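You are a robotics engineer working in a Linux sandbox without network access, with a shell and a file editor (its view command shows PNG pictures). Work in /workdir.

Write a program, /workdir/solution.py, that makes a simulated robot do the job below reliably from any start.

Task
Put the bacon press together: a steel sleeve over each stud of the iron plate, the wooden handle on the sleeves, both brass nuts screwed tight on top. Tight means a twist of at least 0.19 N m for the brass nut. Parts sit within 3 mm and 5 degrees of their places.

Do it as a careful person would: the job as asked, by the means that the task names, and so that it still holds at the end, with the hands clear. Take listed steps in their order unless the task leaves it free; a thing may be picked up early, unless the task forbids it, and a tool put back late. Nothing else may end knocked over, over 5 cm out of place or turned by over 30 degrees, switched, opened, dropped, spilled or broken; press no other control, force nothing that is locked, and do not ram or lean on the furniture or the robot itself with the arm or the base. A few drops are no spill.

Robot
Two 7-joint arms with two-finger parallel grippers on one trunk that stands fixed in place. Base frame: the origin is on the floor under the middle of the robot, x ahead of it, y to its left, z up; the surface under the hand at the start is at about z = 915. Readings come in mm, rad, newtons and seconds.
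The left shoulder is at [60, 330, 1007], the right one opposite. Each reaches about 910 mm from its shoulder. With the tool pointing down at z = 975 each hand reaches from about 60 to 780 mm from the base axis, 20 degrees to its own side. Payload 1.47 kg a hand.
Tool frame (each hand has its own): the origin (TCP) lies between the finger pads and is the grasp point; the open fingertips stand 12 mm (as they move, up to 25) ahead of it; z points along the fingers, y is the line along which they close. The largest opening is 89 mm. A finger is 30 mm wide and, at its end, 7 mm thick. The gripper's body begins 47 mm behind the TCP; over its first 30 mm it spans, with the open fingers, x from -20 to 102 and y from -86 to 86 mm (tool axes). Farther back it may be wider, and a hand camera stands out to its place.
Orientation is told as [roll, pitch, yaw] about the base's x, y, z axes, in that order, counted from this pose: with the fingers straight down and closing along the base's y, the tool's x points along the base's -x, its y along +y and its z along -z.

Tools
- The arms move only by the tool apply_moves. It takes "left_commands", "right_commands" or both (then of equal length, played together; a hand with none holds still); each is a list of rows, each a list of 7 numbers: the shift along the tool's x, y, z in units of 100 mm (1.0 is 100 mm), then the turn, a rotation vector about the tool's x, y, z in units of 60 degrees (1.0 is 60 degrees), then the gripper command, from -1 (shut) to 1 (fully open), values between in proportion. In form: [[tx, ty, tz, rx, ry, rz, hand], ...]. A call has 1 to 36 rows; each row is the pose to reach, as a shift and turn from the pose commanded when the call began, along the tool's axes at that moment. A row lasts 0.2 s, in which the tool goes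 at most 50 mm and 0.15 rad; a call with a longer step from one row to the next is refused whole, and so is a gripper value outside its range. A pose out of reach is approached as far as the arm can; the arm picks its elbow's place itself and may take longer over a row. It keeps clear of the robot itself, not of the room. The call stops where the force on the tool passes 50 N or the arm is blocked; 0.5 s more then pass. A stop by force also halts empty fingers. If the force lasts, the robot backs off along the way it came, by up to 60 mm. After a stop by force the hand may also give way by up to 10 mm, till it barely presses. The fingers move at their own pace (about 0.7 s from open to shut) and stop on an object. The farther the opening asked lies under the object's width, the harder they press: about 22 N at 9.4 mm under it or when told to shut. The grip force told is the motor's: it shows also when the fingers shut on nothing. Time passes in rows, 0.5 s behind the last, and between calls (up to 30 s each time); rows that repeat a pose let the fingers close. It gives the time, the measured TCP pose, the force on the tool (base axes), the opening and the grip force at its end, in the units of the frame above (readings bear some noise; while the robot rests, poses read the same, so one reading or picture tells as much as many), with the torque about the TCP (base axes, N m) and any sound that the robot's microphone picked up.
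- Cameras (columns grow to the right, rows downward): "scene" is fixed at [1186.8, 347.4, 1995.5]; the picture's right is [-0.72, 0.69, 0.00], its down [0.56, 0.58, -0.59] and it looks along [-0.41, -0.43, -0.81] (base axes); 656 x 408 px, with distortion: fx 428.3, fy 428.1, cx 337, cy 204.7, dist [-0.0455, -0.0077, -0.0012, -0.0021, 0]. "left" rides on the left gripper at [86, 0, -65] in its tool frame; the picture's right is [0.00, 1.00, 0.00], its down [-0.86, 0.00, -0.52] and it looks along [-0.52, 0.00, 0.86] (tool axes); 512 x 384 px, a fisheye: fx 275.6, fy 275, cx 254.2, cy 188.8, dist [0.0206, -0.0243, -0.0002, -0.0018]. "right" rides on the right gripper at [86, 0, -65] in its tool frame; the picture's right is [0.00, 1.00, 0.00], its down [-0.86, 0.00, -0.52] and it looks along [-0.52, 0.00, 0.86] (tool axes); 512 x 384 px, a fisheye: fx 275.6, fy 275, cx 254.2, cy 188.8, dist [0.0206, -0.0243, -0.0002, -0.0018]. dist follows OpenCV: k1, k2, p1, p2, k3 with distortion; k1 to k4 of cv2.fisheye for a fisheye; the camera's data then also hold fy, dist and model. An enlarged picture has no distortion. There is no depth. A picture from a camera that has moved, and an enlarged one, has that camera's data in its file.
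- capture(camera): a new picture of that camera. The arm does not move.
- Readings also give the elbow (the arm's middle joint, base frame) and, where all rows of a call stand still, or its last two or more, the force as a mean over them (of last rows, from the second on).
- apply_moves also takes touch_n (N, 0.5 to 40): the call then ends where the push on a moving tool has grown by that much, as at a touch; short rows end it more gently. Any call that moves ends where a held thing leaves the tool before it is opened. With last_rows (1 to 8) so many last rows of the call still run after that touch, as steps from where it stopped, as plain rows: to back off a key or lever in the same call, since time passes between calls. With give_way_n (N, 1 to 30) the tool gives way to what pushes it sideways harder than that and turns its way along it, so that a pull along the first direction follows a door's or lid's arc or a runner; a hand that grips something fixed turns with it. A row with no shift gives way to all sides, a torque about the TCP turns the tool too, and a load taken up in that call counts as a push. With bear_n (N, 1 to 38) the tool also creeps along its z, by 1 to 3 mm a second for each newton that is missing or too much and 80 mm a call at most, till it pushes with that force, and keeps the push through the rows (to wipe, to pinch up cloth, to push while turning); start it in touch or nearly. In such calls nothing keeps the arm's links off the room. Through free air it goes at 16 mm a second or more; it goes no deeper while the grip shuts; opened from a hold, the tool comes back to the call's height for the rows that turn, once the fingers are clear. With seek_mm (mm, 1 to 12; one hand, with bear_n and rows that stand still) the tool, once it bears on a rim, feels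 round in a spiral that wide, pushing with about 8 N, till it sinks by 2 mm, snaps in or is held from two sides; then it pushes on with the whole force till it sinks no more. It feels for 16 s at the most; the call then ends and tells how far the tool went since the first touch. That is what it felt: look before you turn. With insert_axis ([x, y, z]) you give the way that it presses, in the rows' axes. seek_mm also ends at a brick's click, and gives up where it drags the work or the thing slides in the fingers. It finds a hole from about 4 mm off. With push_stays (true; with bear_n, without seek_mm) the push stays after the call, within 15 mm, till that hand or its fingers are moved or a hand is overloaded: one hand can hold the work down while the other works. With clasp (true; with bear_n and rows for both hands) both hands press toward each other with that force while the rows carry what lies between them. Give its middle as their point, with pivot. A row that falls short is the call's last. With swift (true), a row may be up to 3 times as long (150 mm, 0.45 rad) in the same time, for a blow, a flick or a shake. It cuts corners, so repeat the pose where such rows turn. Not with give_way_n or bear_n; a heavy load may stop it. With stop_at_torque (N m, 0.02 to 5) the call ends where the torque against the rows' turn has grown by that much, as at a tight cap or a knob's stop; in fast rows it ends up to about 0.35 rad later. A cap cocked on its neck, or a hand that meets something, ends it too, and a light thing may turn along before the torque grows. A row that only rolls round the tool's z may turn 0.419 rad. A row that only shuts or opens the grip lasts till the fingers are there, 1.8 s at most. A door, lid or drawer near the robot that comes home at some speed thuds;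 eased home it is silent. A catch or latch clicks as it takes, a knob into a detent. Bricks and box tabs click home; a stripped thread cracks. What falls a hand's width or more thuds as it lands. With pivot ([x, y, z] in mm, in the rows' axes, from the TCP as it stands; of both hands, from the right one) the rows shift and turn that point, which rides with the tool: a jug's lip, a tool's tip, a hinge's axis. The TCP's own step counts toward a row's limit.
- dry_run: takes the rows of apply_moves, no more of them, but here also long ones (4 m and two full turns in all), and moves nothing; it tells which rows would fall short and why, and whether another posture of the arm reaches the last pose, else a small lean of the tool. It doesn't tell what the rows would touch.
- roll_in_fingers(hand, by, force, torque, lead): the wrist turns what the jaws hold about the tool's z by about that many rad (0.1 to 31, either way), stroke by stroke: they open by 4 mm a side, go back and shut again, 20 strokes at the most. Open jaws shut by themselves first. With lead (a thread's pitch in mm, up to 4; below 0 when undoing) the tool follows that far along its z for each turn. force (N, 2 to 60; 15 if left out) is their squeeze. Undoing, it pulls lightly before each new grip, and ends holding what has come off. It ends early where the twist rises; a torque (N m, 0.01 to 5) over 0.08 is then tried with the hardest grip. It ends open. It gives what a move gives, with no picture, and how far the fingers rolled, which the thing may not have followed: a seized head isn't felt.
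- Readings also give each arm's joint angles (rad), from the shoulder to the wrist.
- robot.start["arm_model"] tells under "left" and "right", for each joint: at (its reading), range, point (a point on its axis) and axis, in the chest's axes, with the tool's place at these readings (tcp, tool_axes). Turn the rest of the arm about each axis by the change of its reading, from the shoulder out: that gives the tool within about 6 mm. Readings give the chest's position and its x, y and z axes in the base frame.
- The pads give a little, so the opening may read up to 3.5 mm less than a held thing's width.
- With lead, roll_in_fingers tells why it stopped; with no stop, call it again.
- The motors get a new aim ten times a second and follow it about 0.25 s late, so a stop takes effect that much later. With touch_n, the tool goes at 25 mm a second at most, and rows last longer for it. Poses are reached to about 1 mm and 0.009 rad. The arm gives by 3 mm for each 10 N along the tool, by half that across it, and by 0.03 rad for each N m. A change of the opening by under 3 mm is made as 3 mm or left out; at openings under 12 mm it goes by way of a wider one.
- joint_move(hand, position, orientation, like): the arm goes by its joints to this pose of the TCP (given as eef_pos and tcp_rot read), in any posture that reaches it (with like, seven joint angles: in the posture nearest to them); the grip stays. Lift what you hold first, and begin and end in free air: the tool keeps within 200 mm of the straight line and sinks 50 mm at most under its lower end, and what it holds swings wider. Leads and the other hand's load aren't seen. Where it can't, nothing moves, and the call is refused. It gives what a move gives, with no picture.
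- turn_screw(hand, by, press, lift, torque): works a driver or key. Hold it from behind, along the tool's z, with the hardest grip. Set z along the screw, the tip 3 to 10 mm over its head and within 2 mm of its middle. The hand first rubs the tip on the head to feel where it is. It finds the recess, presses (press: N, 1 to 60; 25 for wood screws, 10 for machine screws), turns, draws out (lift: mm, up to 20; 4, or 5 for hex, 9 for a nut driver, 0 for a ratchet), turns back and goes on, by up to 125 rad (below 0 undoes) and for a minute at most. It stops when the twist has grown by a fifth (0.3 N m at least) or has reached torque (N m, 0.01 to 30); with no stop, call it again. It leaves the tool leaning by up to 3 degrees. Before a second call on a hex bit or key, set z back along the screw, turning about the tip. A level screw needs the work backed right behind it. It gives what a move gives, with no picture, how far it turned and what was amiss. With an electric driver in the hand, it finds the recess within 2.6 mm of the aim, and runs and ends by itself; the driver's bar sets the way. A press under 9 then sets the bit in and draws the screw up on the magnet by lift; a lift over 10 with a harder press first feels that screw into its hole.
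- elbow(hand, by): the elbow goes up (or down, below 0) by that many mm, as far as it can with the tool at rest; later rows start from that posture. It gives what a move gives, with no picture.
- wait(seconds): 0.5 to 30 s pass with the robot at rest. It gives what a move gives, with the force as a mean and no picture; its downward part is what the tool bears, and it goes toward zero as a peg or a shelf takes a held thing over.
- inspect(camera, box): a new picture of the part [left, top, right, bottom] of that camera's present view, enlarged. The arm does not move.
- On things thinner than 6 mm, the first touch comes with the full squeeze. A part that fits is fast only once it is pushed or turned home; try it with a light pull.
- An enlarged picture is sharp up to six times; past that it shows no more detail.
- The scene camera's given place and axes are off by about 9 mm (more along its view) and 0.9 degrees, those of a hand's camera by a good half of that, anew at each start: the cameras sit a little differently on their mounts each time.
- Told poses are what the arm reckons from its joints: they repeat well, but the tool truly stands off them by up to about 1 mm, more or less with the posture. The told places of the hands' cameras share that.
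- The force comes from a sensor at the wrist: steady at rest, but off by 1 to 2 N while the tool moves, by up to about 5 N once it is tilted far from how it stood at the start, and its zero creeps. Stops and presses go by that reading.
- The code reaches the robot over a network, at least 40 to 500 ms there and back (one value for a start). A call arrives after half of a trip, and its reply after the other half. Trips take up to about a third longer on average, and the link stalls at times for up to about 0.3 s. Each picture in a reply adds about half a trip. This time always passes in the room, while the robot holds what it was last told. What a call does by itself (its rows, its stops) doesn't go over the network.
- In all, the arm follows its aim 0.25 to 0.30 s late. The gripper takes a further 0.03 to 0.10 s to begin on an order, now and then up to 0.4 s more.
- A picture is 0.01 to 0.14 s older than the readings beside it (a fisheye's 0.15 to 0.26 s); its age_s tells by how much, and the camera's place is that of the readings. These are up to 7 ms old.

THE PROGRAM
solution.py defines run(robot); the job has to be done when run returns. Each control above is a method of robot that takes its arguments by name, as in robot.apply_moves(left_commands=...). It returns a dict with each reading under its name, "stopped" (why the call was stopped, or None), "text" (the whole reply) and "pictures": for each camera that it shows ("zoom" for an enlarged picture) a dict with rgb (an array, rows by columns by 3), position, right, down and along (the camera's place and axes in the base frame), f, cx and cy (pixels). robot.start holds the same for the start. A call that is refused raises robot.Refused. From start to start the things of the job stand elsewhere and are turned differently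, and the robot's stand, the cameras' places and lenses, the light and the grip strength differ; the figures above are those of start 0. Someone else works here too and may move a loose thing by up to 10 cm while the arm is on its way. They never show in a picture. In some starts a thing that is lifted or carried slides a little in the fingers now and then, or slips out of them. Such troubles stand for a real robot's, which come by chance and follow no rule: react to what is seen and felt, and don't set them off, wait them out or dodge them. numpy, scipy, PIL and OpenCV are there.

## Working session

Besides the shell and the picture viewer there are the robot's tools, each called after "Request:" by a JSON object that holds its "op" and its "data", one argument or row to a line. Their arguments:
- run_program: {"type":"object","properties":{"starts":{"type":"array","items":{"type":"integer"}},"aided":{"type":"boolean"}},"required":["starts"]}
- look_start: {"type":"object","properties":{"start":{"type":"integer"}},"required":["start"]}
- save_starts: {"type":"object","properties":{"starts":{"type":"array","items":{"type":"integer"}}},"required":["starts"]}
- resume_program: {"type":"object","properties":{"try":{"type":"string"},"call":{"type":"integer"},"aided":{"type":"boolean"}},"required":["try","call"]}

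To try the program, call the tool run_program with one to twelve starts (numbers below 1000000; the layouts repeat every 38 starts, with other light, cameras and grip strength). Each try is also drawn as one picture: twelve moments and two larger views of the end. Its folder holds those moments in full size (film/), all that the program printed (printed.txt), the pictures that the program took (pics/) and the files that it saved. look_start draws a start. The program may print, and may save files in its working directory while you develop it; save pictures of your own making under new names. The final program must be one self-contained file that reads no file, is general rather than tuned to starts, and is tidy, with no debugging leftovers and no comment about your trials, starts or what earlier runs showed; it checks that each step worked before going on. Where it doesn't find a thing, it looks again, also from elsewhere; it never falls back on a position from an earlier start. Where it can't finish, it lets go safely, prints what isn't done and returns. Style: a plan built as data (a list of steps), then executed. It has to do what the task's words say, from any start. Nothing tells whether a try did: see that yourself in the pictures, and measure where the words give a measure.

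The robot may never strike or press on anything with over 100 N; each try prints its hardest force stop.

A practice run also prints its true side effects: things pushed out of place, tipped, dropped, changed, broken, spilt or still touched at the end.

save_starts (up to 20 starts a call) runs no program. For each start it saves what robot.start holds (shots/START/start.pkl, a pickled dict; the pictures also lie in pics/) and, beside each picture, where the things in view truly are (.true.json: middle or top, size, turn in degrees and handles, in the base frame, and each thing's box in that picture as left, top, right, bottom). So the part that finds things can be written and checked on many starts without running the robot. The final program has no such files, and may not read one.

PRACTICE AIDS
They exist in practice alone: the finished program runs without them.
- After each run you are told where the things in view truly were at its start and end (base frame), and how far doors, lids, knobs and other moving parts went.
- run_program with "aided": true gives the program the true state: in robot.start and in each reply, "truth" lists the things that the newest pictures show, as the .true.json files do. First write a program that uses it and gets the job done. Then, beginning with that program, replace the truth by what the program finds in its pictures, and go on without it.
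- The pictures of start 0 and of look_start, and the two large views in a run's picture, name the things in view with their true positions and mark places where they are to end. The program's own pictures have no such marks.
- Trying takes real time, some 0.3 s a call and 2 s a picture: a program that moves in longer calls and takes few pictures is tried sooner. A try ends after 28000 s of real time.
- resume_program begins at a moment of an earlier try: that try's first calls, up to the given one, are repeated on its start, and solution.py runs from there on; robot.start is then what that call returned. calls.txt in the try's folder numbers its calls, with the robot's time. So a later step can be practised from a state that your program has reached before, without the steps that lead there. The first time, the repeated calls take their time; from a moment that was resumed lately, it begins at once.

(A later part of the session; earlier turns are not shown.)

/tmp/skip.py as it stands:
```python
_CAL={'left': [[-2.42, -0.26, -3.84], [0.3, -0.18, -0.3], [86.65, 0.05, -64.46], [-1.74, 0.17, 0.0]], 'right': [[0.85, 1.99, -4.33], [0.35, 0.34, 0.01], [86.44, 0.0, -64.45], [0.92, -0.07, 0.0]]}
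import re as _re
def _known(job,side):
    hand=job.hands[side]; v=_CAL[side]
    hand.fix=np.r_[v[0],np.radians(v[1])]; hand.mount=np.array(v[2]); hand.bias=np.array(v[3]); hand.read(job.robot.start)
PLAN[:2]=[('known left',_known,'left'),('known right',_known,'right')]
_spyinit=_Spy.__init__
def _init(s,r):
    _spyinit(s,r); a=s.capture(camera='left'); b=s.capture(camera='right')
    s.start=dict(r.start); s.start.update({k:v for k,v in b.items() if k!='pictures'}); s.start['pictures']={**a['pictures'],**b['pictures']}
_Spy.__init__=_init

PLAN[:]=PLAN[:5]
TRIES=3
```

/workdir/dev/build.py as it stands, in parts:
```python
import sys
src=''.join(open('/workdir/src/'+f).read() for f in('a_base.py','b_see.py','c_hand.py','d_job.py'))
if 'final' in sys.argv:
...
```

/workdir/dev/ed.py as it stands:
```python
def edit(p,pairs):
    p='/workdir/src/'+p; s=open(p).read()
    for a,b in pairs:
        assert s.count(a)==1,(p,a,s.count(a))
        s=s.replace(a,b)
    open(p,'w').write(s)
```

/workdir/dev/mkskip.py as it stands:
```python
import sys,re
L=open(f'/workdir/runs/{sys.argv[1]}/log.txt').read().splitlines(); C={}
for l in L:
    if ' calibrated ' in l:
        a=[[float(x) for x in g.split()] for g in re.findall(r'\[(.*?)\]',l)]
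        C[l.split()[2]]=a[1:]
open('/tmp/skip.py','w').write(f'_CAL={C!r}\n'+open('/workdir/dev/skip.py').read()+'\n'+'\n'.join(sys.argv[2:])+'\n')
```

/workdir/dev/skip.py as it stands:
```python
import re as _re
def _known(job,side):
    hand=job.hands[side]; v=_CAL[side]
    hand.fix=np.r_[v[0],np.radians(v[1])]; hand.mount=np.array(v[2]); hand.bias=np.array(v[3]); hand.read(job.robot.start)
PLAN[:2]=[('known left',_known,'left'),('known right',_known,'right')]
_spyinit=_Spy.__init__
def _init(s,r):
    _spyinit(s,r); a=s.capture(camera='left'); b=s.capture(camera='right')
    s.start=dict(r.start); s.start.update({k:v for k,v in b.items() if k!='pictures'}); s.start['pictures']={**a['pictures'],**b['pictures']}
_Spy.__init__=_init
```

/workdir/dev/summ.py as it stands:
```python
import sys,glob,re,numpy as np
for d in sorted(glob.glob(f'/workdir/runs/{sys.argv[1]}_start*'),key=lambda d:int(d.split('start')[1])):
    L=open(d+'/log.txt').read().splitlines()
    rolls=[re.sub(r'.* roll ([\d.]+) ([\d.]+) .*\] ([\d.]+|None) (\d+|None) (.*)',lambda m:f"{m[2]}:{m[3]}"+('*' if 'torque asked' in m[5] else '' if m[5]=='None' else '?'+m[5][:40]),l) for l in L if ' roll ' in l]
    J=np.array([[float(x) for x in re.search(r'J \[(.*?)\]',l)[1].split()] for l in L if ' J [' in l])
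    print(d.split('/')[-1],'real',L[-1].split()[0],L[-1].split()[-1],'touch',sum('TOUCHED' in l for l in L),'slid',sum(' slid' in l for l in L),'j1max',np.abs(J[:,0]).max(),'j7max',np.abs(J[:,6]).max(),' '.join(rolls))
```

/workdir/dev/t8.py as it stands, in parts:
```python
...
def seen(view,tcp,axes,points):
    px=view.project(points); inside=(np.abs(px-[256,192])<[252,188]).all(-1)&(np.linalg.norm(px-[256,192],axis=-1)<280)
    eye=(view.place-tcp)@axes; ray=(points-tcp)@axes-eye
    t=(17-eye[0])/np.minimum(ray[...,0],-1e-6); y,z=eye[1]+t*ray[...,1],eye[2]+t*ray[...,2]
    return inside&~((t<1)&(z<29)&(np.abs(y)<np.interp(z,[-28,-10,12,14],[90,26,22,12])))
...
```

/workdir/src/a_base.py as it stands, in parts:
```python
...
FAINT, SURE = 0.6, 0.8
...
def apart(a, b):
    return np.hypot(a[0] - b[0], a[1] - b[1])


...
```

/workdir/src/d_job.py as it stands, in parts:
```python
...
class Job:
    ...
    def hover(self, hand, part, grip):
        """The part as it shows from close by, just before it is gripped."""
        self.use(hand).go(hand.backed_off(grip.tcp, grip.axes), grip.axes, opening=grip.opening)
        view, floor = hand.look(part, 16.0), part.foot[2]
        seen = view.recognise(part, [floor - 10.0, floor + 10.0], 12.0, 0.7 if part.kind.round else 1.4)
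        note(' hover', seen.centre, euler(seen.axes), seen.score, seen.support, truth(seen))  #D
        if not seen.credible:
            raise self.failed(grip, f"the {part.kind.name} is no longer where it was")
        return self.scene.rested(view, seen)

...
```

```bash
cd /workdir; grep -v ' mv \| ready\| seat \| specks' runs/033_start44/log.txt | cut -c1-260 | grep -v 'found sleeve.* 0\.[0-9]* -\?0\.[01]' | head -90
```

```text
 449 == known left
 449 == known right
 449 == find the plate and the parts
 465   plate [613.63  83.36 919.  ] 1.85 1.05
 471   found handle [584.39 289.36 906.62] 0.87 -0.14 [ 0  0 93] ('TRUE', array([ 12.39,  32.36, -17.38]), 0, -87.0)
 477   found nut [ 454.65 -166.17  914.91] 2.11 1.33 [0 0 0] ('TRUE', array([ 2.65, -7.17, -7.09]), 0, -34.0)
 582   found handle [570.99 256.49 923.84] 2.16 1.66 [ 0  0 93] ('TRUE', array([-1.01, -0.51, -0.16]), 0, -87.0)
 586   found nut [731.   -61.85 917.84] 2.27 1.6 [0 0 0] ('TRUE', array([ 2.  , -2.85, -4.16]), 0, 78.0)
 613   found sleeve [611.46 129.69 950.81] 1.51 0.58 [0 0 0] ('TRUE', array([-4.54,  0.69,  6.81]), 0, -140.0)
 622   found sleeve [567.36 -12.31 939.54] 1.02 -0.04 [  0 -67  86] ('TRUE', array([ -48.64, -141.31,   -4.46]), 0, -140.0)
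 640   found sleeve [548.46 209.94 928.82] 1.21 0.4 [-94  90   0] ('TRUE', array([-3.54, -1.06,  5.82]), 90, 4.0)
 688   found sleeve [550.7  206.88 925.82] 1.76 1.11 [-94  90   0] ('TRUE', array([-1.3 , -4.12,  2.82]), 90, 4.0)
 688 survey [('plate', array([613.63,  83.36, 919.  ]), 1.85, True), ('nut', array([ 451.21, -158.27,  922.5 ]), 2.11, True), ('handle', array([570.95, 256.44, 924.  ]), 2.16, True), ('nut', array([727.33, -58.58, 922.5 ]), 2.27, True), ('sleeve', array([551.1
 688 == put a sleeve over the first stud
 688 == put a sleeve over the second stud
 689 choose sleeve cost 43.0 left [551.1  209.05 924.  ] tool [   0    0 -176] held [ 9.  0. 19.] open 54 -> [520. -30. 924.] [ 90   0 180] tool [  0   0 180]
 718  hover [551.88 210.96 925.55] [-94  90   0] 1.06 0.35 ('TRUE', array([-0.12, -0.04,  2.55]), 90, 4.0)
 718 PRINT put a sleeve over the second stud: the sleeve is no longer where it was
 747   plate [613.97  84.72 919.  ] 2.39 1.81
 751   found nut [ 456.36 -157.89  917.21] 2.21 1.62 [0 0 0] ('TRUE', array([ 4.36,  1.11, -4.79]), 0, -34.0)
 794   found handle [571.19 256.84 923.02] 2.17 1.65 [ 0  0 93] ('TRUE', array([-0.81, -0.16, -0.98]), 0, -87.0)
 798   found nut [730.74 -61.35 918.32] 2.24 1.62 [0 0 0] ('TRUE', array([ 1.74, -2.35, -3.68]), 0, 78.0)
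 877   found sleeve [550.79 208.06 924.71] 1.78 1.09 [-94  90   0] ('TRUE', array([-1.21, -2.94,  1.71]), 90, 4.0)
 877 survey [('plate', array([613.97,  84.72, 919.  ]), 2.39, True), ('nut', array([ 453.95, -158.39,  922.5 ]), 2.21, True), ('handle', array([570.91, 256.53, 924.  ]), 2.17, True), ('nut', array([727.44, -58.43, 922.5 ]), 2.24, True), ('sleeve', array([550.9
 878 choose sleeve cost 46.4 left [550.94 208.9  924.  ] tool [   0    0 -176] held [ 9.  0. 19.] open 54 -> [520. -30. 924.] [ 90   0 180] tool [  0   0 180]
 910  hover [552.33 210.93 925.47] [-94  90   0] 1.04 0.32 ('TRUE', array([ 0.33, -0.07,  2.47]), 90, 4.0)
 910 PRINT put a sleeve over the second stud: the sleeve is no longer where it was
 940   plate [613.93  82.39 919.  ] 2.41 2.12
 945   found handle [571.51 256.96 923.23] 2.18 1.65 [ 0  0 93] ('TRUE', array([-0.49, -0.04, -0.77]), 0, -87.0)
 949   found nut [731.83 -62.27 917.28] 2.2 1.57 [0 0 0] ('TRUE', array([ 2.83, -3.27, -4.72]), 0, 78.0)
 990   found sleeve [568.54 -13.28 937.52] 1.08 0.03 [  0 -67  86] ('TRUE', array([ -47.46, -142.28,   -6.48]), 0, -140.0)
1037   found nut [ 453.53 -159.35  921.43] 2.05 1.54 [0 0 0] ('TRUE', array([ 1.53, -0.35, -0.57]), 0, -34.0)
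1061   found sleeve [551.11 210.12 922.69] 1.79 1.11 [-94  90   0] ('TRUE', array([-0.89, -0.88, -0.31]), 90, 4.0)
1061 survey [('plate', array([613.93,  82.39, 919.  ]), 2.41, True), ('handle', array([571.28, 256.72, 924.  ]), 2.18, True), ('nut', array([727.7 , -58.61, 922.5 ]), 2.2, True), ('nut', array([ 453.63, -159.35,  922.5 ]), 2.05, True), ('sleeve', array([550.82
1061 choose sleeve cost 50.8 left [550.82 208.55 924.  ] tool [  0 -14  94] held [-1.   0.  22.5] open 36 -> [580.   -90.   934.48] [  0 -12 120] tool [  0  64 120]
1086  hover [550.79 210.58 923.5 ] [-94  90   0] 1.88 1.26 ('TRUE', array([-1.21, -0.42,  0.5 ]), 90, 4.0)
1095 PRINT put a sleeve over the second stud: the fingers met something on their way to the sleeve
1109 == take the hands clear
1109 PRINT Not done: put a sleeve over the second stud
1109 cpu 163.19
```

```bash
cd /workdir; python - <<'E'
import sys; sys.path.insert(0,'dev')
from ed import edit
edit('d_job.py',[
("""        if not seen.credible:
            raise self.failed""","""        confirmed = seen.score > SURE and seen.support > 0.2 and apart(seen.centre, part.centre) < 5.0
        if not (confirmed or seen.credible):
            raise self.failed"""),
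])
E
python dev/mkskip.py 029_start44 'PLAN[:]=PLAN[:5]' 'TRIES=2'; python dev/build.py /tmp/skip.py
```

```text
(no output)
```

Request:
{"op": "resume_program", "data": {
  "try": "032_start44",
  "call": 296,
  "aided": true
}}

```text
start 44: the program ran to its end; ended at 1088 s after 143 calls; force stops 0; side effects: none; picture: runs/034_start44/film.png
truly, at the start (base frame, mm): cast iron press plate middle [615.0, 84.0, 954.0], turned -93.0 degrees; steel sleeve middle [473.0, 244.0, 933.0], turned -47.0 degrees; steel sleeve middle [509.0, 171.0, 933.0], turned -162.0 degrees; wooden press handle middle [572.0, 257.0, 924.0], turned -88.0 degrees; brass nut middle [729.0, -59.0, 922.0], turned 78.0 degrees; brass nut middle [452.0, -159.0, 922.0], turned -34.0 degrees
truly, at the end (base frame, mm): cast iron press plate middle [615.0, 84.0, 954.0], turned -93.0 degrees; steel sleeve middle [612.0, 39.0, 944.0], turned 80.0 degrees; steel sleeve middle [616.0, 129.0, 944.0], turned -140.0 degrees; wooden press handle middle [572.0, 257.0, 924.0], turned -87.0 degrees; brass nut middle [729.0, -59.0, 922.0], turned 78.0 degrees; brass nut middle [452.0, -159.0, 922.0], turned -34.0 degrees
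The press is assembled and both nuts are tight.
```

```bash
cd /workdir; grep -v ' mv \| ready\| seat \| specks' runs/034_start44/log.txt | cut -c1-260 | grep -v 'found sleeve.* 0\.[0-9]* -\?0\.[01]' | head -90
```

```text
   3 == known left
   3 == known right
   3 == find the plate and the parts
  18   plate [613.17  83.13 919.  ] 1.86 1.02
  25   found handle [581.62 287.63 909.68] 0.89 -0.15 [ 0  0 93] ('TRUE', array([  9.62,  30.63, -14.32]), 0, -87.0)
  30   found nut [ 454.81 -166.83  914.2 ] 2.17 1.4 [0 0 0] ('TRUE', array([ 2.81, -7.83, -7.8 ]), 0, -34.0)
 151   found handle [571.31 256.82 923.45] 2.17 1.67 [ 0  0 93] ('TRUE', array([-0.69, -0.18, -0.55]), 0, -87.0)
 157   found nut [728.8  -59.78 920.88] 2.27 1.62 [0 0 0] ('TRUE', array([-0.2 , -0.78, -1.12]), 0, 78.0)
 183   found sleeve [611.57 129.77 951.07] 1.52 0.57 [0 0 0] ('TRUE', array([-4.43,  0.77,  7.07]), 0, -140.0)
 253   found sleeve [551.48 209.99 923.38] 1.74 1.12 [-93  90   0] ('TRUE', array([-0.52, -1.01,  0.38]), 90, 4.0)
 253 survey [('plate', array([613.17,  83.13, 919.  ]), 1.86, True), ('nut', array([ 451.06, -158.17,  922.5 ]), 2.17, True), ('handle', array([571.15, 256.65, 924.  ]), 2.17, True), ('nut', array([727.52, -58.64, 922.5 ]), 2.27, True), ('sleeve', array([551.3
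 253 == put a sleeve over the first stud
 253 == put a sleeve over the second stud
 254 choose sleeve cost 40.7 left [551.35 209.25 924.  ] tool [   0    0 -177] held [ 9.   0.  27.5] open 54 -> [520. -30. 924.] [ 90   0 180] tool [  0   0 180]
 289  hover [552.43 210.42 925.78] [-95  90   0] 1.11 0.39 ('TRUE', array([ 0.43, -0.58,  2.78]), 90, 4.0)
 342  set down [-0.38 -0.3  -0.2 ]
 365   plate [612.17  83.95 919.  ] 1.69 0.86
 371   found handle [585.61 289.94 904.14] 0.89 -0.08 [ 0  0 93] ('TRUE', array([ 13.61,  32.94, -19.86]), 0, -87.0)
 376   found nut [ 454.99 -167.8   913.05] 2.16 1.41 [0 0 0] ('TRUE', array([ 2.99, -8.8 , -8.95]), 0, -34.0)
 403   found sleeve [523.36 -34.23 916.16] 1.58 0.87 [-179   87  -92] ('TRUE', array([ 2.36, -4.23, -6.84]), 90, -1.0)
 455   found handle [571.14 256.48 923.97] 2.19 1.75 [ 0  0 93] ('TRUE', array([-0.86, -0.52, -0.03]), 0, -87.0)
 459   found nut [730.59 -60.82 918.74] 2.21 1.57 [0 0 0] ('TRUE', array([ 1.59, -1.82, -3.26]), 0, 78.0)
 459 survey [('plate', array([612.17,  83.95, 919.  ]), 1.69, True), ('nut', array([ 450.74, -157.96,  922.5 ]), 2.16, True), ('sleeve', array([517.51, -28.39, 925.03]), 1.58, False), ('handle', array([571.13, 256.47, 924.  ]), 2.19, True), ('nut', array([727.
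 460 choose sleeve cost 14.0 right [517.51 -28.39 925.03] tool [  0 -14 -93] held [ 0.  0. 21.] open 36 -> [550.   -90.   934.74] [  0 -15 -90] tool [  0  64 -90]
 488  hover [522.47 -29.15 923.65] [-90  90   0] 1.9 1.2 ('TRUE', array([1.47, 0.85, 0.65]), 90, -1.0)
 533  set down [ 0.31 -0.03  0.45]
 555   plate [612.6   82.58 919.  ] 1.82 0.98
 561   found handle [580.06 261.06 913.41] 1.47 0.52 [ 0  0 93] ('TRUE', array([  8.06,   4.06, -10.59]), 0, -87.0)
 567   found nut [ 455.45 -168.09  912.79] 2.12 1.39 [0 0 0] ('TRUE', array([ 3.45, -9.09, -9.21]), 0, -34.0)
 588   found sleeve [540.62 -86.42 941.04] 1.81 1.18 [0 0 0] ('TRUE', array([-8.38,  8.58,  8.04]), 0, 67.0)
 635   found nut [730.02 -60.66 919.39] 2.11 1.49 [0 0 0] ('TRUE', array([ 1.02, -1.66, -2.61]), 0, 78.0)
 635 survey [('plate', array([612.6 ,  82.58, 919.  ]), 1.82, True), ('handle', array([571.39, 258.77, 924.  ]), 1.47, True), ('nut', array([ 451.08, -157.95,  922.5 ]), 2.12, True), ('sleeve', array([546.86, -93.59, 933.  ]), 1.81, True), ('nut', array([727.5
 635 choose sleeve cost 1.2 left [546.86 -93.59 933.  ] tool [  0  10 135] held [-1.65 -0.   23.53] open 36 -> [610.69  37.62 944.  ] [  0   0 148] tool [  0  10 148]
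 651  hover [547.23 -94.37 932.5 ] [0 0 0] 1.61 0.91 ('TRUE', array([-1.77,  0.63, -0.5 ]), 0, 67.0)
 669  gripped [ 0.15 -0.37  0.03] 1.44 0.7 in hand [-0.57  0.05 23.53]
 669  camera raised 0.24
 685  stud [0.1  1.31 0.  ] 2.0 1.52
 685  spacing 0.0
 687  hold [ 0.   -0.02 -0.01] 1.52 1.45
 694  over [0.24 0.3  4.25]
 721  confirm [0.04 0.49 0.  ] 1.32 0.56 ('TRUE', array([-1.1 , -0.13,  0.  ]), 0, 80.0)
 721 == take the hands clear
 730 PRINT The press is assembled and both nuts are tight.
 730 cpu 119.15
```

```bash
cd /workdir; python dev/build.py; cp -r src src_v35
```

```text
(no output)
```

Request:
{"op": "run_program", "data": {
  "starts": [76,77,83,89,90,94,95,97,99,100,102,103]
}}

```text
start 76: the program ran to its end; ended at 878 s after 258 calls; force stops 0; side effects: none; picture: runs/035_start76/film.png
truly, at the start (base frame, mm): cast iron press plate middle [560.0, 4.0, 954.0], turned -75.0 degrees; steel sleeve middle [611.0, -143.0, 933.0], turned -43.0 degrees; steel sleeve middle [552.0, 309.0, 933.0], turned -112.0 degrees; wooden press handle middle [430.0, 188.0, 924.0], turned -55.0 degrees; brass nut middle [422.0, 1.0, 922.0], turned -161.0 degrees; brass nut middle [557.0, -210.0, 922.0], turned 96.0 degrees
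truly, at the end (base frame, mm): cast iron press plate middle [560.0, 3.0, 954.0], turned -76.0 degrees; steel sleeve middle [571.0, -41.0, 944.0], turned -35.0 degrees; steel sleeve middle [548.0, 46.0, 944.0], turned -142.0 degrees; wooden press handle middle [559.0, 2.0, 971.0], turned -75.0 degrees; brass nut middle [548.0, 46.0, 987.0], turned -178.0 degrees; brass nut middle [571.0, -41.0, 987.0], turned 85.0 degrees
The press is assembled and both nuts are tight.

start 77: the program ran to its end; ended at 1234 s after 407 calls; force stops 0; side effects: none; picture: runs/035_start77/film.png
truly, at the start (base frame, mm): cast iron press plate middle [634.0, -55.0, 954.0], turned -83.0 degrees; steel sleeve middle [540.0, 14.0, 933.0], turned -92.0 degrees; steel sleeve middle [454.0, -87.0, 933.0], turned 131.0 degrees; wooden press handle middle [509.0, 136.0, 924.0], turned -54.0 degrees; brass nut middle [494.0, -146.0, 922.0], turned 24.0 degrees; brass nut middle [469.0, -36.0, 922.0], turned -115.0 degrees
truly, at the end (base frame, mm): cast iron press plate middle [634.0, -56.0, 954.0], turned -83.0 degrees; steel sleeve middle [629.0, -11.0, 944.0], turned -95.0 degrees; steel sleeve middle [640.0, -101.0, 944.0], turned 122.0 degrees; wooden press handle middle [634.0, -56.0, 971.0], turned -83.0 degrees; brass nut middle [629.0, -11.0, 987.0], turned -3.0 degrees; brass nut middle [640.0, -100.0, 987.0], turned -154.0 degrees
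put the handle on the sleeves: the handle slipped out of the left hand
put the first nut on: the nut slipped out of the right hand
put the second nut on: the fingers did not close on the nut
The press is assembled and both nuts are tight.

start 83: the program ran to its end; ended at 828 s after 262 calls; force stops 0; side effects: none; picture: runs/035_start83/film.png
truly, at the start (base frame, mm): cast iron press plate middle [542.0, -48.0, 954.0], turned -116.0 degrees; steel sleeve middle [379.0, -127.0, 933.0], turned -98.0 degrees; steel sleeve middle [516.0, 242.0, 933.0], turned 15.0 degrees; wooden press handle middle [533.0, 137.0, 924.0], turned -81.0 degrees; brass nut middle [378.0, 103.0, 922.0], turned -71.0 degrees; brass nut middle [359.0, -186.0, 922.0], turned -100.0 degrees
truly, at the end (base frame, mm): cast iron press plate middle [542.0, -50.0, 954.0], turned -116.0 degrees; steel sleeve middle [523.0, -90.0, 944.0], turned -103.0 degrees; steel sleeve middle [562.0, -9.0, 944.0], turned -5.0 degrees; wooden press handle middle [543.0, -49.0, 971.0], turned -116.0 degrees; brass nut middle [562.0, -9.0, 987.0], turned -91.0 degrees; brass nut middle [523.0, -90.0, 987.0], turned -130.0 degrees
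put the second nut on: the fingers did not close on the nut
The press is assembled and both nuts are tight.

start 89: the program ran to its end; ended at 873 s after 248 calls; force stops 0; side effects: none; picture: runs/035_start89/film.png
truly, at the start (base frame, mm): cast iron press plate middle [527.0, -44.0, 954.0], turned -88.0 degrees; steel sleeve middle [491.0, 266.0, 933.0], turned 167.0 degrees; steel sleeve middle [623.0, 64.0, 933.0], turned -61.0 degrees; wooden press handle middle [495.0, 128.0, 924.0], turned -99.0 degrees; brass nut middle [568.0, 101.0, 922.0], turned -169.0 degrees; brass nut middle [627.0, -201.0, 922.0], turned -57.0 degrees
truly, at the end (base frame, mm): cast iron press plate middle [528.0, -44.0, 954.0], turned -88.0 degrees; steel sleeve middle [527.0, 1.0, 944.0], turned 128.0 degrees; steel sleeve middle [530.0, -88.0, 944.0], turned -72.0 degrees; wooden press handle middle [527.0, -43.0, 971.0], turned -88.0 degrees; brass nut middle [527.0, 1.0, 987.0], turned 151.0 degrees; brass nut middle [529.0, -89.0, 987.0], turned -67.0 degrees
The press is assembled and both nuts are tight.

start 90: the program ran to its end; ended at 895 s after 284 calls; force stops 0; side effects: none; picture: runs/035_start90/film.png
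truly, at the start (base frame, mm): cast iron press plate middle [604.0, -63.0, 954.0], turned -101.0 degrees; steel sleeve middle [445.0, -62.0, 933.0], turned 49.0 degrees; steel sleeve middle [503.0, -21.0, 933.0], turned 70.0 degrees; wooden press handle middle [512.0, 148.0, 924.0], turned -99.0 degrees; brass nut middle [652.0, 109.0, 922.0], turned -55.0 degrees; brass nut middle [615.0, -209.0, 922.0], turned -172.0 degrees
truly, at the end (base frame, mm): cast iron press plate middle [605.0, -62.0, 954.0], turned -101.0 degrees; steel sleeve middle [614.0, -18.0, 944.0], turned 43.0 degrees; steel sleeve middle [596.0, -107.0, 944.0], turned 59.0 degrees; wooden press handle middle [605.0, -62.0, 971.0], turned -101.0 degrees; brass nut middle [613.0, -18.0, 987.0], turned -93.0 degrees; brass nut middle [596.0, -107.0, 987.0], turned 168.0 degrees
put the handle on the sleeves: the fingers did not close on the handle
The press is assembled and both nuts are tight.

start 94: the program ran to its end; ended at 968 s after 280 calls; force stops 0; side effects: none; picture: runs/035_start94/film.png
truly, at the start (base frame, mm): cast iron press plate middle [617.0, -13.0, 954.0], turned -109.0 degrees; steel sleeve middle [597.0, -144.0, 933.0], turned 164.0 degrees; steel sleeve middle [508.0, -60.0, 933.0], turned -75.0 degrees; wooden press handle middle [464.0, 110.0, 924.0], turned -67.0 degrees; brass nut middle [552.0, -209.0, 922.0], turned -160.0 degrees; brass nut middle [618.0, -237.0, 922.0], turned -3.0 degrees
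truly, at the end (base frame, mm): cast iron press plate middle [618.0, -13.0, 954.0], turned -108.0 degrees; steel sleeve middle [604.0, -56.0, 944.0], turned 165.0 degrees; steel sleeve middle [632.0, 29.0, 944.0], turned -55.0 degrees; wooden press handle middle [618.0, -14.0, 971.0], turned -109.0 degrees; brass nut middle [604.0, -56.0, 987.0], turned -179.0 degrees; brass nut middle [632.0, 30.0, 987.0], turned -10.0 degrees
The press is assembled and both nuts are tight.

start 95: the program ran to its end; ended at 985 s after 270 calls; force stops 0; side effects: none; picture: runs/035_start95/film.png
truly, at the start (base frame, mm): cast iron press plate middle [545.0, -149.0, 954.0], turned -96.0 degrees; steel sleeve middle [585.0, 7.0, 933.0], turned -63.0 degrees; steel sleeve middle [592.0, 147.0, 933.0], turned 135.0 degrees; wooden press handle middle [438.0, 42.0, 924.0], turned -61.0 degrees; brass nut middle [539.0, -283.0, 922.0], turned -171.0 degrees; brass nut middle [444.0, -382.0, 922.0], turned 177.0 degrees
truly, at the end (base frame, mm): cast iron press plate middle [541.0, -150.0, 954.0], turned -96.0 degrees; steel sleeve middle [547.0, -105.0, 944.0], turned -69.0 degrees; steel sleeve middle [536.0, -194.0, 944.0], turned 118.0 degrees; wooden press handle middle [542.0, -150.0, 971.0], turned -96.0 degrees; brass nut middle [536.0, -195.0, 987.0], turned -172.0 degrees; brass nut middle [546.0, -105.0, 987.0], turned -174.0 degrees
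The press is assembled and both nuts are tight.

start 97: the program ran to its end; ended at 1687 s after 554 calls; force stops 0; side effects: none; picture: runs/035_start97/film.png
truly, at the start (base frame, mm): cast iron press plate middle [557.0, 17.0, 954.0], turned -81.0 degrees; steel sleeve middle [568.0, -115.0, 933.0], turned 180.0 degrees; steel sleeve middle [623.0, 277.0, 933.0], turned 99.0 degrees; wooden press handle middle [527.0, 208.0, 924.0], turned -72.0 degrees; brass nut middle [548.0, -185.0, 922.0], turned -175.0 degrees; brass nut middle [362.0, 107.0, 922.0], turned 45.0 degrees
truly, at the end (base frame, mm): cast iron press plate middle [556.0, 17.0, 954.0], turned -81.0 degrees; steel sleeve middle [563.0, -27.0, 944.0], turned 178.0 degrees; steel sleeve middle [548.0, 61.0, 944.0], turned 73.0 degrees; wooden press handle middle [555.0, 16.0, 971.0], turned -81.0 degrees; brass nut middle [563.0, -28.0, 987.0], turned -93.0 degrees; brass nut middle [548.0, 61.0, 987.0], turned 27.0 degrees
put the handle on the sleeves: the handle slipped out of the left hand
put the handle on the sleeves: the fingers met something on their way to the handle
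put the handle on the sleeves: the handle slipped out of the left hand
put the first nut on: the nut slipped out of the right hand
put the second nut on: the nut slipped out of the right hand
The press is assembled and both nuts are tight.

start 99: the program ran to its end; ended at 849 s after 254 calls; force stops 0; side effects: none; picture: runs/035_start99/film.png
truly, at the start (base frame, mm): cast iron press plate middle [614.0, 7.0, 954.0], turned -88.0 degrees; steel sleeve middle [462.0, 68.0, 933.0], turned 30.0 degrees; steel sleeve middle [513.0, -140.0, 933.0], turned -41.0 degrees; wooden press handle middle [489.0, 208.0, 924.0], turned -106.0 degrees; brass nut middle [466.0, -151.0, 922.0], turned -11.0 degrees; brass nut middle [605.0, -216.0, 922.0], turned 68.0 degrees
truly, at the end (base frame, mm): cast iron press plate middle [612.0, 7.0, 954.0], turned -89.0 degrees; steel sleeve middle [612.0, 52.0, 944.0], turned 36.0 degrees; steel sleeve middle [613.0, -38.0, 944.0], turned -39.0 degrees; wooden press handle middle [613.0, 7.0, 971.0], turned -89.0 degrees; brass nut middle [611.0, 52.0, 987.0], turned -18.0 degrees; brass nut middle [613.0, -38.0, 987.0], turned 55.0 degrees
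The press is assembled and both nuts are tight.

start 100: the program ran to its end; ended at 988 s after 301 calls; force stops 0; side effects: none; picture: runs/035_start100/film.png
truly, at the start (base frame, mm): cast iron press plate middle [645.0, -103.0, 954.0], turned -99.0 degrees; steel sleeve middle [671.0, 65.0, 933.0], turned 166.0 degrees; steel sleeve middle [429.0, -89.0, 933.0], turned 12.0 degrees; wooden press handle middle [558.0, 133.0, 924.0], turned -75.0 degrees; brass nut middle [687.0, -236.0, 922.0], turned -45.0 degrees; brass nut middle [532.0, -216.0, 922.0], turned 107.0 degrees
truly, at the end (base frame, mm): cast iron press plate middle [645.0, -103.0, 954.0], turned -99.0 degrees; steel sleeve middle [652.0, -59.0, 944.0], turned 160.0 degrees; steel sleeve middle [638.0, -147.0, 944.0], turned -2.0 degrees; wooden press handle middle [646.0, -104.0, 971.0], turned -99.0 degrees; brass nut middle [652.0, -58.0, 987.0], turned -31.0 degrees; brass nut middle [638.0, -147.0, 987.0], turned 88.0 degrees
put the first nut on: the fingers did not close on the nut
The press is assembled and both nuts are tight.

start 102: the program ran to its end; ended at 1102 s after 370 calls; force stops 0; side effects: none; picture: runs/035_start102/film.png
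truly, at the start (base frame, mm): cast iron press plate middle [507.0, -94.0, 954.0], turned -89.0 degrees; steel sleeve middle [409.0, 85.0, 933.0], turned 120.0 degrees; steel sleeve middle [495.0, 215.0, 933.0], turned 71.0 degrees; wooden press handle middle [479.0, 89.0, 924.0], turned -84.0 degrees; brass nut middle [394.0, 7.0, 922.0], turned 137.0 degrees; brass nut middle [630.0, -224.0, 922.0], turned -101.0 degrees
truly, at the end (base frame, mm): cast iron press plate middle [507.0, -94.0, 954.0], turned -89.0 degrees; steel sleeve middle [508.0, -139.0, 944.0], turned -82.0 degrees; steel sleeve middle [506.0, -49.0, 944.0], turned 44.0 degrees; wooden press handle middle [507.0, -94.0, 971.0], turned -89.0 degrees; brass nut middle [506.0, -49.0, 987.0], turned 96.0 degrees; brass nut middle [507.0, -139.0, 987.0], turned -118.0 degrees
put a sleeve over the first stud: the sleeve slipped out of the right hand
put a sleeve over the second stud: the sleeve slipped out of the left hand
The press is assembled and both nuts are tight.

start 103: the program ran to its end; ended at 981 s after 278 calls; force stops 0; side effects: none; picture: runs/035_start103/film.png
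truly, at the start (base frame, mm): cast iron press plate middle [446.0, 23.0, 954.0], turned -93.0 degrees; steel sleeve middle [555.0, 77.0, 933.0], turned -86.0 degrees; steel sleeve middle [573.0, 249.0, 933.0], turned 75.0 degrees; wooden press handle middle [386.0, 229.0, 924.0], turned -113.0 degrees; brass nut middle [528.0, -129.0, 922.0], turned -48.0 degrees; brass nut middle [397.0, -238.0, 922.0], turned 123.0 degrees; serving platter middle [730.0, 140.0, 929.0], turned -90.0 degrees
truly, at the end (base frame, mm): cast iron press plate middle [447.0, 23.0, 954.0], turned -94.0 degrees; steel sleeve middle [450.0, 67.0, 944.0], turned -94.0 degrees; steel sleeve middle [445.0, -23.0, 944.0], turned 40.0 degrees; wooden press handle middle [447.0, 23.0, 971.0], turned -94.0 degrees; brass nut middle [445.0, -22.0, 987.0], turned -61.0 degrees; brass nut middle [450.0, 68.0, 987.0], turned 149.0 degrees
put the second nut on: the fingers did not close on the nut
The press is assembled and both nuts are tight.
```

```bash
cd /workdir; python dev/summ.py 035
```

```text
035_start76 real 1709 110.72 touch 0 slid 0 j1max 1.09 j7max 2.77 0.36:12.01 0.36:12.01 0.36:12.01 0.36:7.0 0.26:0.17* 0.36:12.01 0.36:12.01 0.36:12.01 0.36:2.37*
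035_start77 real 2501 110.42 touch 0 slid 0 j1max 1.32 j7max 2.76 0.36:12.01 0.36:12.01 0.36:12.01 0.36:7.0 0.26:0.19* 0.36:12.01 0.36:12.01 0.36:12.01 0.36:7.0 0.26:0.04*
035_start83 real 1681 75.31 touch 0 slid 0 j1max 1.51 j7max 2.69 0.36:12.01 0.36:12.01 0.36:12.01 0.36:4.57* 0.36:12.01 0.36:12.01 0.36:12.01 0.36:7.0 0.26:0.3*
035_start89 real 1686 84.74 touch 0 slid 1 j1max 1.27 j7max 2.77 0.36:12.01 0.36:12.01 0.36:12.01 0.36:3.67* 0.36:12.01 0.36:12.01 0.36:12.01 0.36:1.87*
035_start90 real 1757 76.36 touch 0 slid 0 j1max 0.99 j7max 2.76 0.36:12.01 0.36:12.01 0.36:12.01 0.36:7.0 0.26:0.02* 0.36:12.01 0.36:12.01 0.36:12.01 0.36:7.0 0.26:0.17*
035_start94 real 1996 208.81 touch 0 slid 0 j1max 1.22 j7max 2.76 0.36:12.01 0.36:12.01 0.36:12.01 0.36:2.62* 0.36:12.01 0.36:12.01 0.36:12.01 0.36:7.0 0.26:0.02*
035_start95 real 2197 127.03 touch 0 slid 0 j1max 1.33 j7max 2.76 0.36:12.01 0.36:12.01 0.36:12.01 0.36:7.0 0.26:0.17* 0.36:12.01 0.36:12.01 0.36:12.01 0.36:1.87?it turns too hard, or the strokes slip,  0.26:4.0 0.26:0.51*
035_start97 real 3463 222.64 touch 0 slid 0 j1max 1.06 j7max 2.77 0.36:12.01 0.36:12.01 0.36:12.01 0.36:7.0 0.26:0.3* 0.36:12.01 0.36:12.01 0.36:12.01 0.36:7.0 0.26:0.02*
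035_start99 real 1660 65.75 touch 0 slid 0 j1max 1.22 j7max 2.76 0.36:12.01 0.36:12.01 0.36:12.01 0.36:2.93* 0.36:12.01 0.36:12.01 0.36:12.01 0.36:7.0 0.26:0.02*
035_start100 real 2104 176.78 touch 0 slid 0 j1max 1.31 j7max 2.77 0.36:12.01 0.36:12.01 0.36:12.01 0.36:7.0 0.26:0.02* 0.36:12.01 0.36:12.01 0.36:12.01 0.36:4.05*
035_start102 real 2143 152.07 touch 0 slid 0 j1max 1.15 j7max 2.77 0.36:12.01 0.36:12.01 0.36:12.01 0.36:7.0 0.26:0.02* 0.36:12.01 0.36:12.01 0.36:12.01 0.36:2.69*
035_start103 real 1868 81.42 touch 0 slid 0 j1max 1.15 j7max 2.69 0.36:12.01 0.36:12.01 0.36:12.01 0.36:7.0 0.26:3.67* 0.36:12.01 0.36:12.01 0.36:12.01 0.36:7.0 0.26:4.0 0.26:1.54*
```

```bash
cd /workdir; for s in 103 95 76; do echo == $s; grep 'choose nut\| roll \| nut \[\|PRINT' runs/035_start$s/log.txt | grep -v found | cut -c1-230; done
```

```text
== 103
 352 calibrated right nut [ 396.12 -237.68  922.29] [ 2.39 -3.46  7.03] [ 0.43 -0.11 -0.3 ] 8 0.08 mount [ 86.3    0.04 -64.55] bias [-0.77 -0.47  0.  ]
 687 choose nut cost 0.3 right [ 527.65 -122.96  922.5 ] tool [   0    0 -150] held [ 0.   0.  20.5] open 44 -> [444.52 -20.19 993.  ] [   0    0 -133] tool [   0    0 -133]
 766 choose nut cost 0.8 right [ 395.4  -237.61  922.5 ] tool [   0    0 -165] held [ 0.   0.  20.5] open 44 -> [449.7   69.66 993.  ] [   0    0 -133] tool [   0    0 -133]
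 788 PRINT put the second nut on: the fingers did not close on the nut
 813   seat nut [ 437.7    50.44 1004.82] 0.22 -0.37 
 817 choose nut cost 0.9 right [ 413.47 -293.34  922.5 ] tool [  0   0 165] held [ 0.   0.  20.5] open 44 -> [448.43  67.85 993.  ] [   0    0 -154] tool [   0    0 -154]
 901  nut [449.17  69.27 993.07] 1.78 1.3 
 967  roll 12.0 0.36 [ 1.11 -0.33 16.23] [-0.007, 0.004, -0.025] 12.01 5 None
 970  nut [450.35  68.36 991.05] 2.24 1.75 
1057  roll 12.0 0.36 [ 0.03 -0.32 18.45] [0.014, 0.0, 0.538] 12.01 5 None
1061  nut [450.58  68.12 988.99] 2.25 1.69 
1156  roll 12.0 0.36 [-0.51  0.62 19.01] [-0.005, 0.007, 1.108] 12.01 5 None
1160  nut [450.86  69.3  987.41] 2.06 1.49 
1227  roll 7.0 0.36 [-0.39 -0.36 22.59] [-0.002, -0.007, 0.389] 7.0 3 None
1231  nut [451.21  68.79 986.8 ] 2.07 1.47 
1321  roll 4.0 0.26 [ 0.27  0.16 22.9 ] [-0.005, -0.002, 2.78] 3.67 5 the twist at the wrist rose to the torque asked for
1331  nut [450.28  70.02 987.25] 2.04 1.51 
1348  nut [442.29 -20.98 993.09] 1.87 1.45 
1436  roll 12.0 0.36 [ 0.94 -0.19 15.41] [0.003, -0.004, 1.244] 12.01 5 None
1439  nut [443.27 -21.6  990.9 ] 2.13 1.61 
1534  roll 12.0 0.36 [ 0.26 -0.17 17.5 ] [0.011, -0.009, 1.815] 12.01 5 None
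1537  nut [443.92 -21.69 989.03] 2.14 1.68 
1637  roll 12.0 0.36 [-0.18 -0.18 20.47] [0.009, 0.009, 2.383] 12.01 5 None
1640  nut [444.07 -22.02 987.51] 2.51 1.9 
1733  roll 7.0 0.36 [-0.84 -0.05 22.59] [-0.002, -0.005, 1.825] 7.0 7 None
1736  nut [443.71 -22.34 987.04] 1.98 1.54 
1791  roll 4.0 0.26 [ 0.32  0.06 22.96] [0.003, 0.004, -2.149] 4.0 3 None
1794  nut [443.69 -22.25 987.03] 2.27 1.61 
1850  roll 6.0 0.26 [ 0.24 -0.52 23.67] [0.0, -0.004, 2.274] 1.54 4 the twist at the wrist rose to the torque asked for
1861  nut [443.71 -22.12 986.78] 2.15 1.77 
1868 PRINT The press is assembled and both nuts are tight.
== 95
 360 calibrated right nut [ 444.01 -382.49  922.3 ] [-1.45 -1.09  2.66] [0.45 0.46 0.11] 8 0.13 mount [ 86.49  -0.15 -64.3 ] bias [-0.02 -0.8   0.  ]
 912 choose nut cost 0.4 right [ 540.45 -285.34  922.5 ] tool [  0   0 120] held [ 0.   0.  20.5] open 44 -> [ 541.42 -195.02  993.  ] [  0   0 144] tool [  0   0 144]
1001 choose nut cost 0.8 right [ 444.39 -384.46  922.5 ] tool [  0   0 150] held [ 0.   0.  20.5] open 44 -> [ 550.74 -105.5   993.  ] [   0    0 -176] tool [   0    0 -176]
1110  nut [ 549.44 -105.46  993.06] 1.6 1.2 
1216  roll 12.0 0.36 [-0.55  0.56 15.74] [-0.009, -0.009, 0.996] 12.01 5 None
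1220  nut [ 547.96 -105.56  991.45] 1.93 1.47 
1352  roll 12.0 0.36 [ 1.03  0.16 17.05] [0.0, -0.002, 1.569] 12.01 5 None
1356  nut [ 548.31 -105.58  989.13] 2.01 1.57 
1490  roll 12.0 0.36 [-1.32  1.28 20.17] [-0.009, 0.009, 2.131] 12.01 5 None
1494  nut [ 547.45 -105.63  987.54] 2.04 1.57 
1598  roll 7.0 0.36 [-0.46  1.72 22.76] [-0.002, 0.005, 1.583] 7.0 5 None
1601  nut [ 546.61 -105.39  987.25] 1.75 1.18 
1629  roll 4.0 0.26 [ 0.47 -0.11 23.05] [-0.002, 0.005, 1.379] 0.17 2 the twist at the wrist rose to the torque asked for
1644  nut [ 547.78 -104.89  986.81] 1.82 1.4 
1658  nut [ 539.65 -194.74  993.1 ] 1.48 1.1 
1762  roll 12.0 0.36 [-0.17  0.04 15.7 ] [0.005, 0.009, 0.839] 12.01 5 None
1765  nut [ 538.2  -195.    991.51] 1.79 1.35 
1880  roll 12.0 0.36 [ 0.39  1.   17.49] [-0.003, 0.014, 1.401] 12.01 5 None
1883  nut [ 537.73 -194.9   989.33] 1.8 1.4 
1996  roll 12.0 0.36 [-0.15  0.   19.37] [-0.018, -0.002, 1.974] 12.01 5 None
1999  nut [ 537.21 -195.31  987.3 ] 1.66 1.11 
2068  roll 7.0 0.36 [-0.32  1.11 22.8 ] [-0.002, 0.002, 2.845] 1.87 3 it turns too hard, or the strokes slip, at about 0.33 N m
2070  nut [ 537.94 -195.1   987.23] 2.27 1.73 
2123  roll 4.0 0.26 [-0.25 -0.91 23.37] [0.002, -0.001, 2.016] 4.0 3 None
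2127  nut [ 537.05 -195.4   987.11] 1.71 1.08 
2172  roll 6.0 0.26 [-0.77  0.59 23.49] [-0.004, -0.001, 1.382] 0.51 2 the twist at the wrist rose to the torque asked for
2186  nut [ 536.96 -195.31  987.14] 1.86 1.46 
2197 PRINT The press is assembled and both nuts are tight.
== 76
 147 calibrated left nut [421.15  -0.1  922.5 ] [-3.18  0.4   4.83] [-0.59 -0.07 -0.12] 8 0.12 mount [ 86.43   0.08 -64.63] bias [-1.23 -0.91  0.  ]
 355 calibrated right nut [422.92   1.59 921.59] [  4.41   3.06 -11.79] [ 0.29 -0.26 -0.32] 8 0.12 mount [ 86.34  -0.11 -64.44] bias [0.53 0.34 0.  ]
 769 choose nut cost 0.3 left [420.48   0.72 922.5 ] tool [  0   0 135] held [ 0.   0.  20.5] open 44 -> [545.94  46.25 993.  ] [  0   0 145] tool [  0   0 145]
 825 choose nut cost 0.4 right [ 554.8  -209.34  922.5 ] tool [   0    0 -150] held [ 0.   0.  20.5] open 44 -> [568.97 -40.75 993.  ] [   0    0 -135] tool [   0    0 -135]
 904  nut [547.19  47.22 993.02] 1.71 1.23 
 979  roll 12.0 0.36 [-0.12 -0.63 16.08] [-0.002, 0.007, 0.037] 12.01 5 None
 981  nut [547.44  46.08 991.5 ] 2.2 1.72 
1066  roll 12.0 0.36 [-0.27  0.51 16.7 ] [-0.012, 0.003, 0.658] 12.01 5 None
1069  nut [547.7   45.88 989.37] 2.22 1.77 
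1175  roll 12.0 0.36 [-0.33  0.72 20.23] [0.0, 0.008, 1.22] 12.01 5 None
1178  nut [547.94  46.67 987.19] 2.04 1.52 
1293  roll 7.0 0.36 [-0.97  0.02 21.71] [0.005, -0.002, 1.55] 7.0 7 None
1297  nut [547.8   46.67 987.04] 2.02 1.37 
1327  roll 4.0 0.26 [-0.73  0.52 22.96] [-0.003, 0.002, 1.285] 0.17 2 the twist at the wrist rose to the torque asked for
1337  nut [547.1   46.7  987.18] 1.98 1.48 
1355  nut [571.44 -39.31 993.64] 1.42 1.09 
1431  roll 12.0 0.36 [ 0.39 -0.34 15.56] [0.009, -0.007, 1.08] 12.01 5 None
1434  nut [571.58 -38.68 990.86] 1.65 1.23 
1528  roll 12.0 0.36 [ 0.15 -0.08 16.54] [0.005, 0.008, 1.646] 12.01 5 None
1531  nut [571.35 -39.15 989.09] 1.53 1.09 
1636  roll 12.0 0.36 [ 0.59 -0.91 18.71] [-0.004, -0.002, 2.204] 12.01 5 None
1639  nut [571.45 -39.7  987.08] 1.59 1.09 
1694  roll 7.0 0.36 [ 0.28 -0.66 23.02] [-0.001, 0.004, 2.587] 2.37 3 the twist at the wrist rose to the torque asked for
1702  nut [571.79 -40.64 986.76] 1.76 1.43 
1709 PRINT The press is assembled and both nuts are tight.
```

View /workdir/runs/035_start103/film.png

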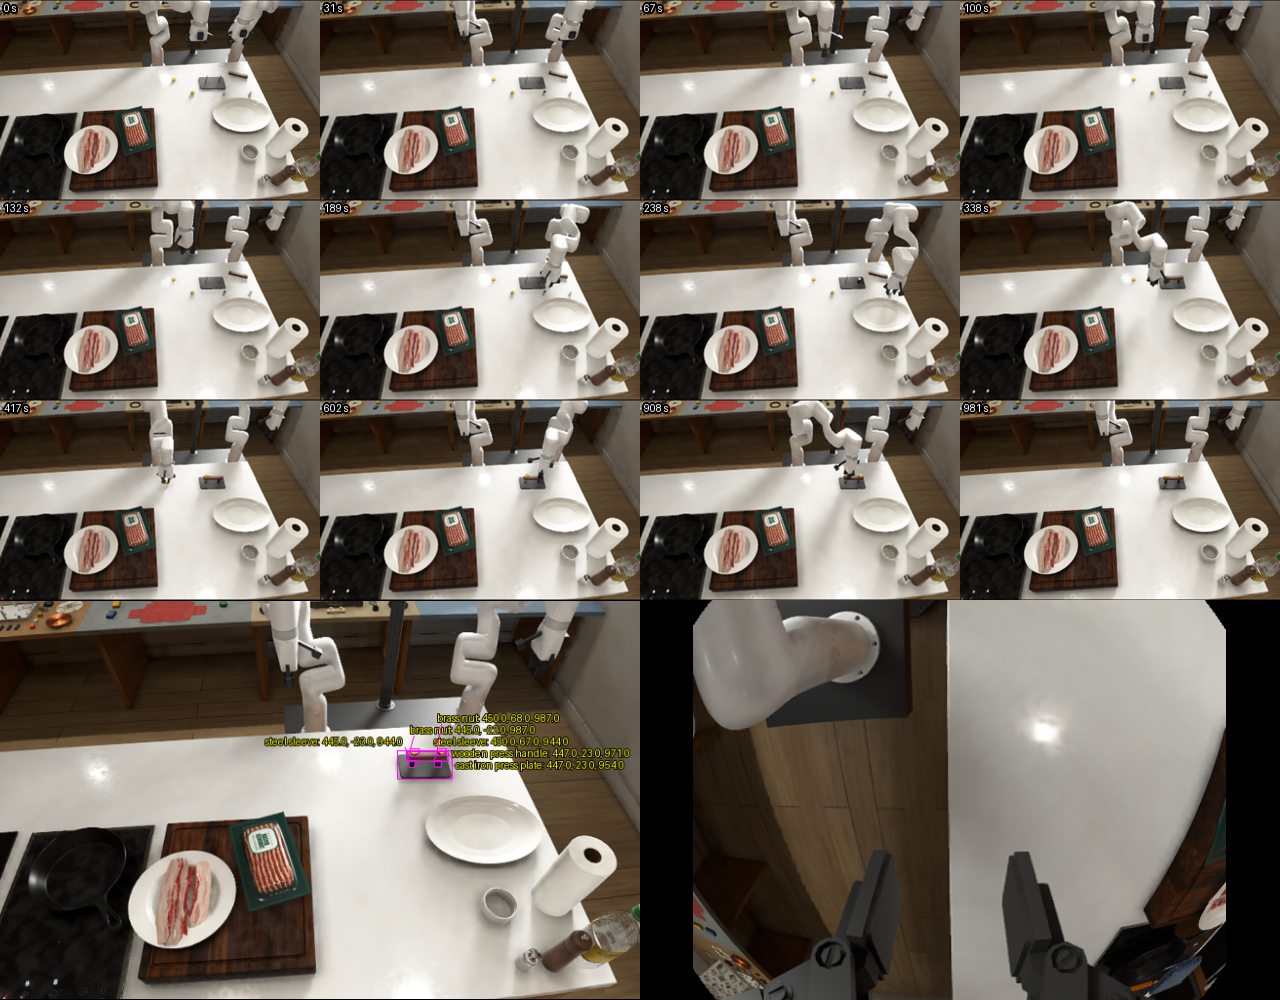

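```bash
cd /workdir; ls runs/035_start76; cat runs/035_start76/printed.txt | head; for f in $(grep -l 'did not close' runs/02[58]_start*/log.txt); do echo $f; grep -v ' mv \|ready\|specks\|plate\|seat' $f | grep -B3 -A14 'did not close' | grep 'hover\|did not' | cut -c1-170; done
```

```text
calls.txt
film
film.png
fits.pkl
log.txt
pics
printed.txt
solution.py
The press is assembled and both nuts are tight.
runs/025_start11/log.txt
1152  hover [483.49 161.45 922.87] 2.03 1.6 ('TRUE', array([ 2.49,  0.45, -1.13]), 0, -91.0)
1163 PRINT put the handle on the sleeves: the fingers did not close on the handle
1209  hover [549.21 106.41 922.61] 2.19 1.82 ('TRUE', array([ 2.21,  0.41, -1.39]), 0, -96.0)
runs/025_start15/log.txt
1107  hover [ 660.89 -103.78  922.7 ] 1.96 1.64 ('TRUE', array([0.89, 0.22, 0.7 ]), 0, 61.0)
1116 PRINT put the second nut on: the fingers did not close on the nut
1170  hover [671.44  -8.33 922.19] 1.99 1.43 ('TRUE', array([0.44, 0.67, 0.19]), 0, 59.0)
runs/025_start5/log.txt
1206  hover [452.44  82.73 921.96] 1.83 1.26 ('TRUE', array([-0.56,  1.73, -0.04]), 0, 163.0)
1215 PRINT put the second nut on: the fingers did not close on the nut
1264  hover [382.47  77.04 921.96] 1.85 1.35 ('TRUE', array([-0.53,  1.04, -0.04]), 0, 163.0)
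runs/028_start42/log.txt
 721  hover [546.97 197.68 922.98] [  0   0 102] 2.31 1.91 ('TRUE', array([ 0.97,  0.68, -1.02]), 0, -78.0)
 740 PRINT put the handle on the sleeves: the fingers did not close on the handle
 913  hover [491.42 215.9  923.68] [ 0  0 92] 2.2 1.8 ('TRUE', array([ 1.42, -0.1 , -0.32]), 0, -88.0)
runs/028_start50/log.txt
 534  hover [573.33 255.66 922.37] [ 0  0 69] 2.11 1.76 ('TRUE', array([ 1.33,  1.66, -1.63]), 0, -111.0)
 550 PRINT put the handle on the sleeves: the fingers did not close on the handle
 640  hover [657.05 281.54 923.65] [ 0  0 67] 2.08 1.77 ('TRUE', array([ 2.05,  1.54, -0.35]), 0, -113.0)
```

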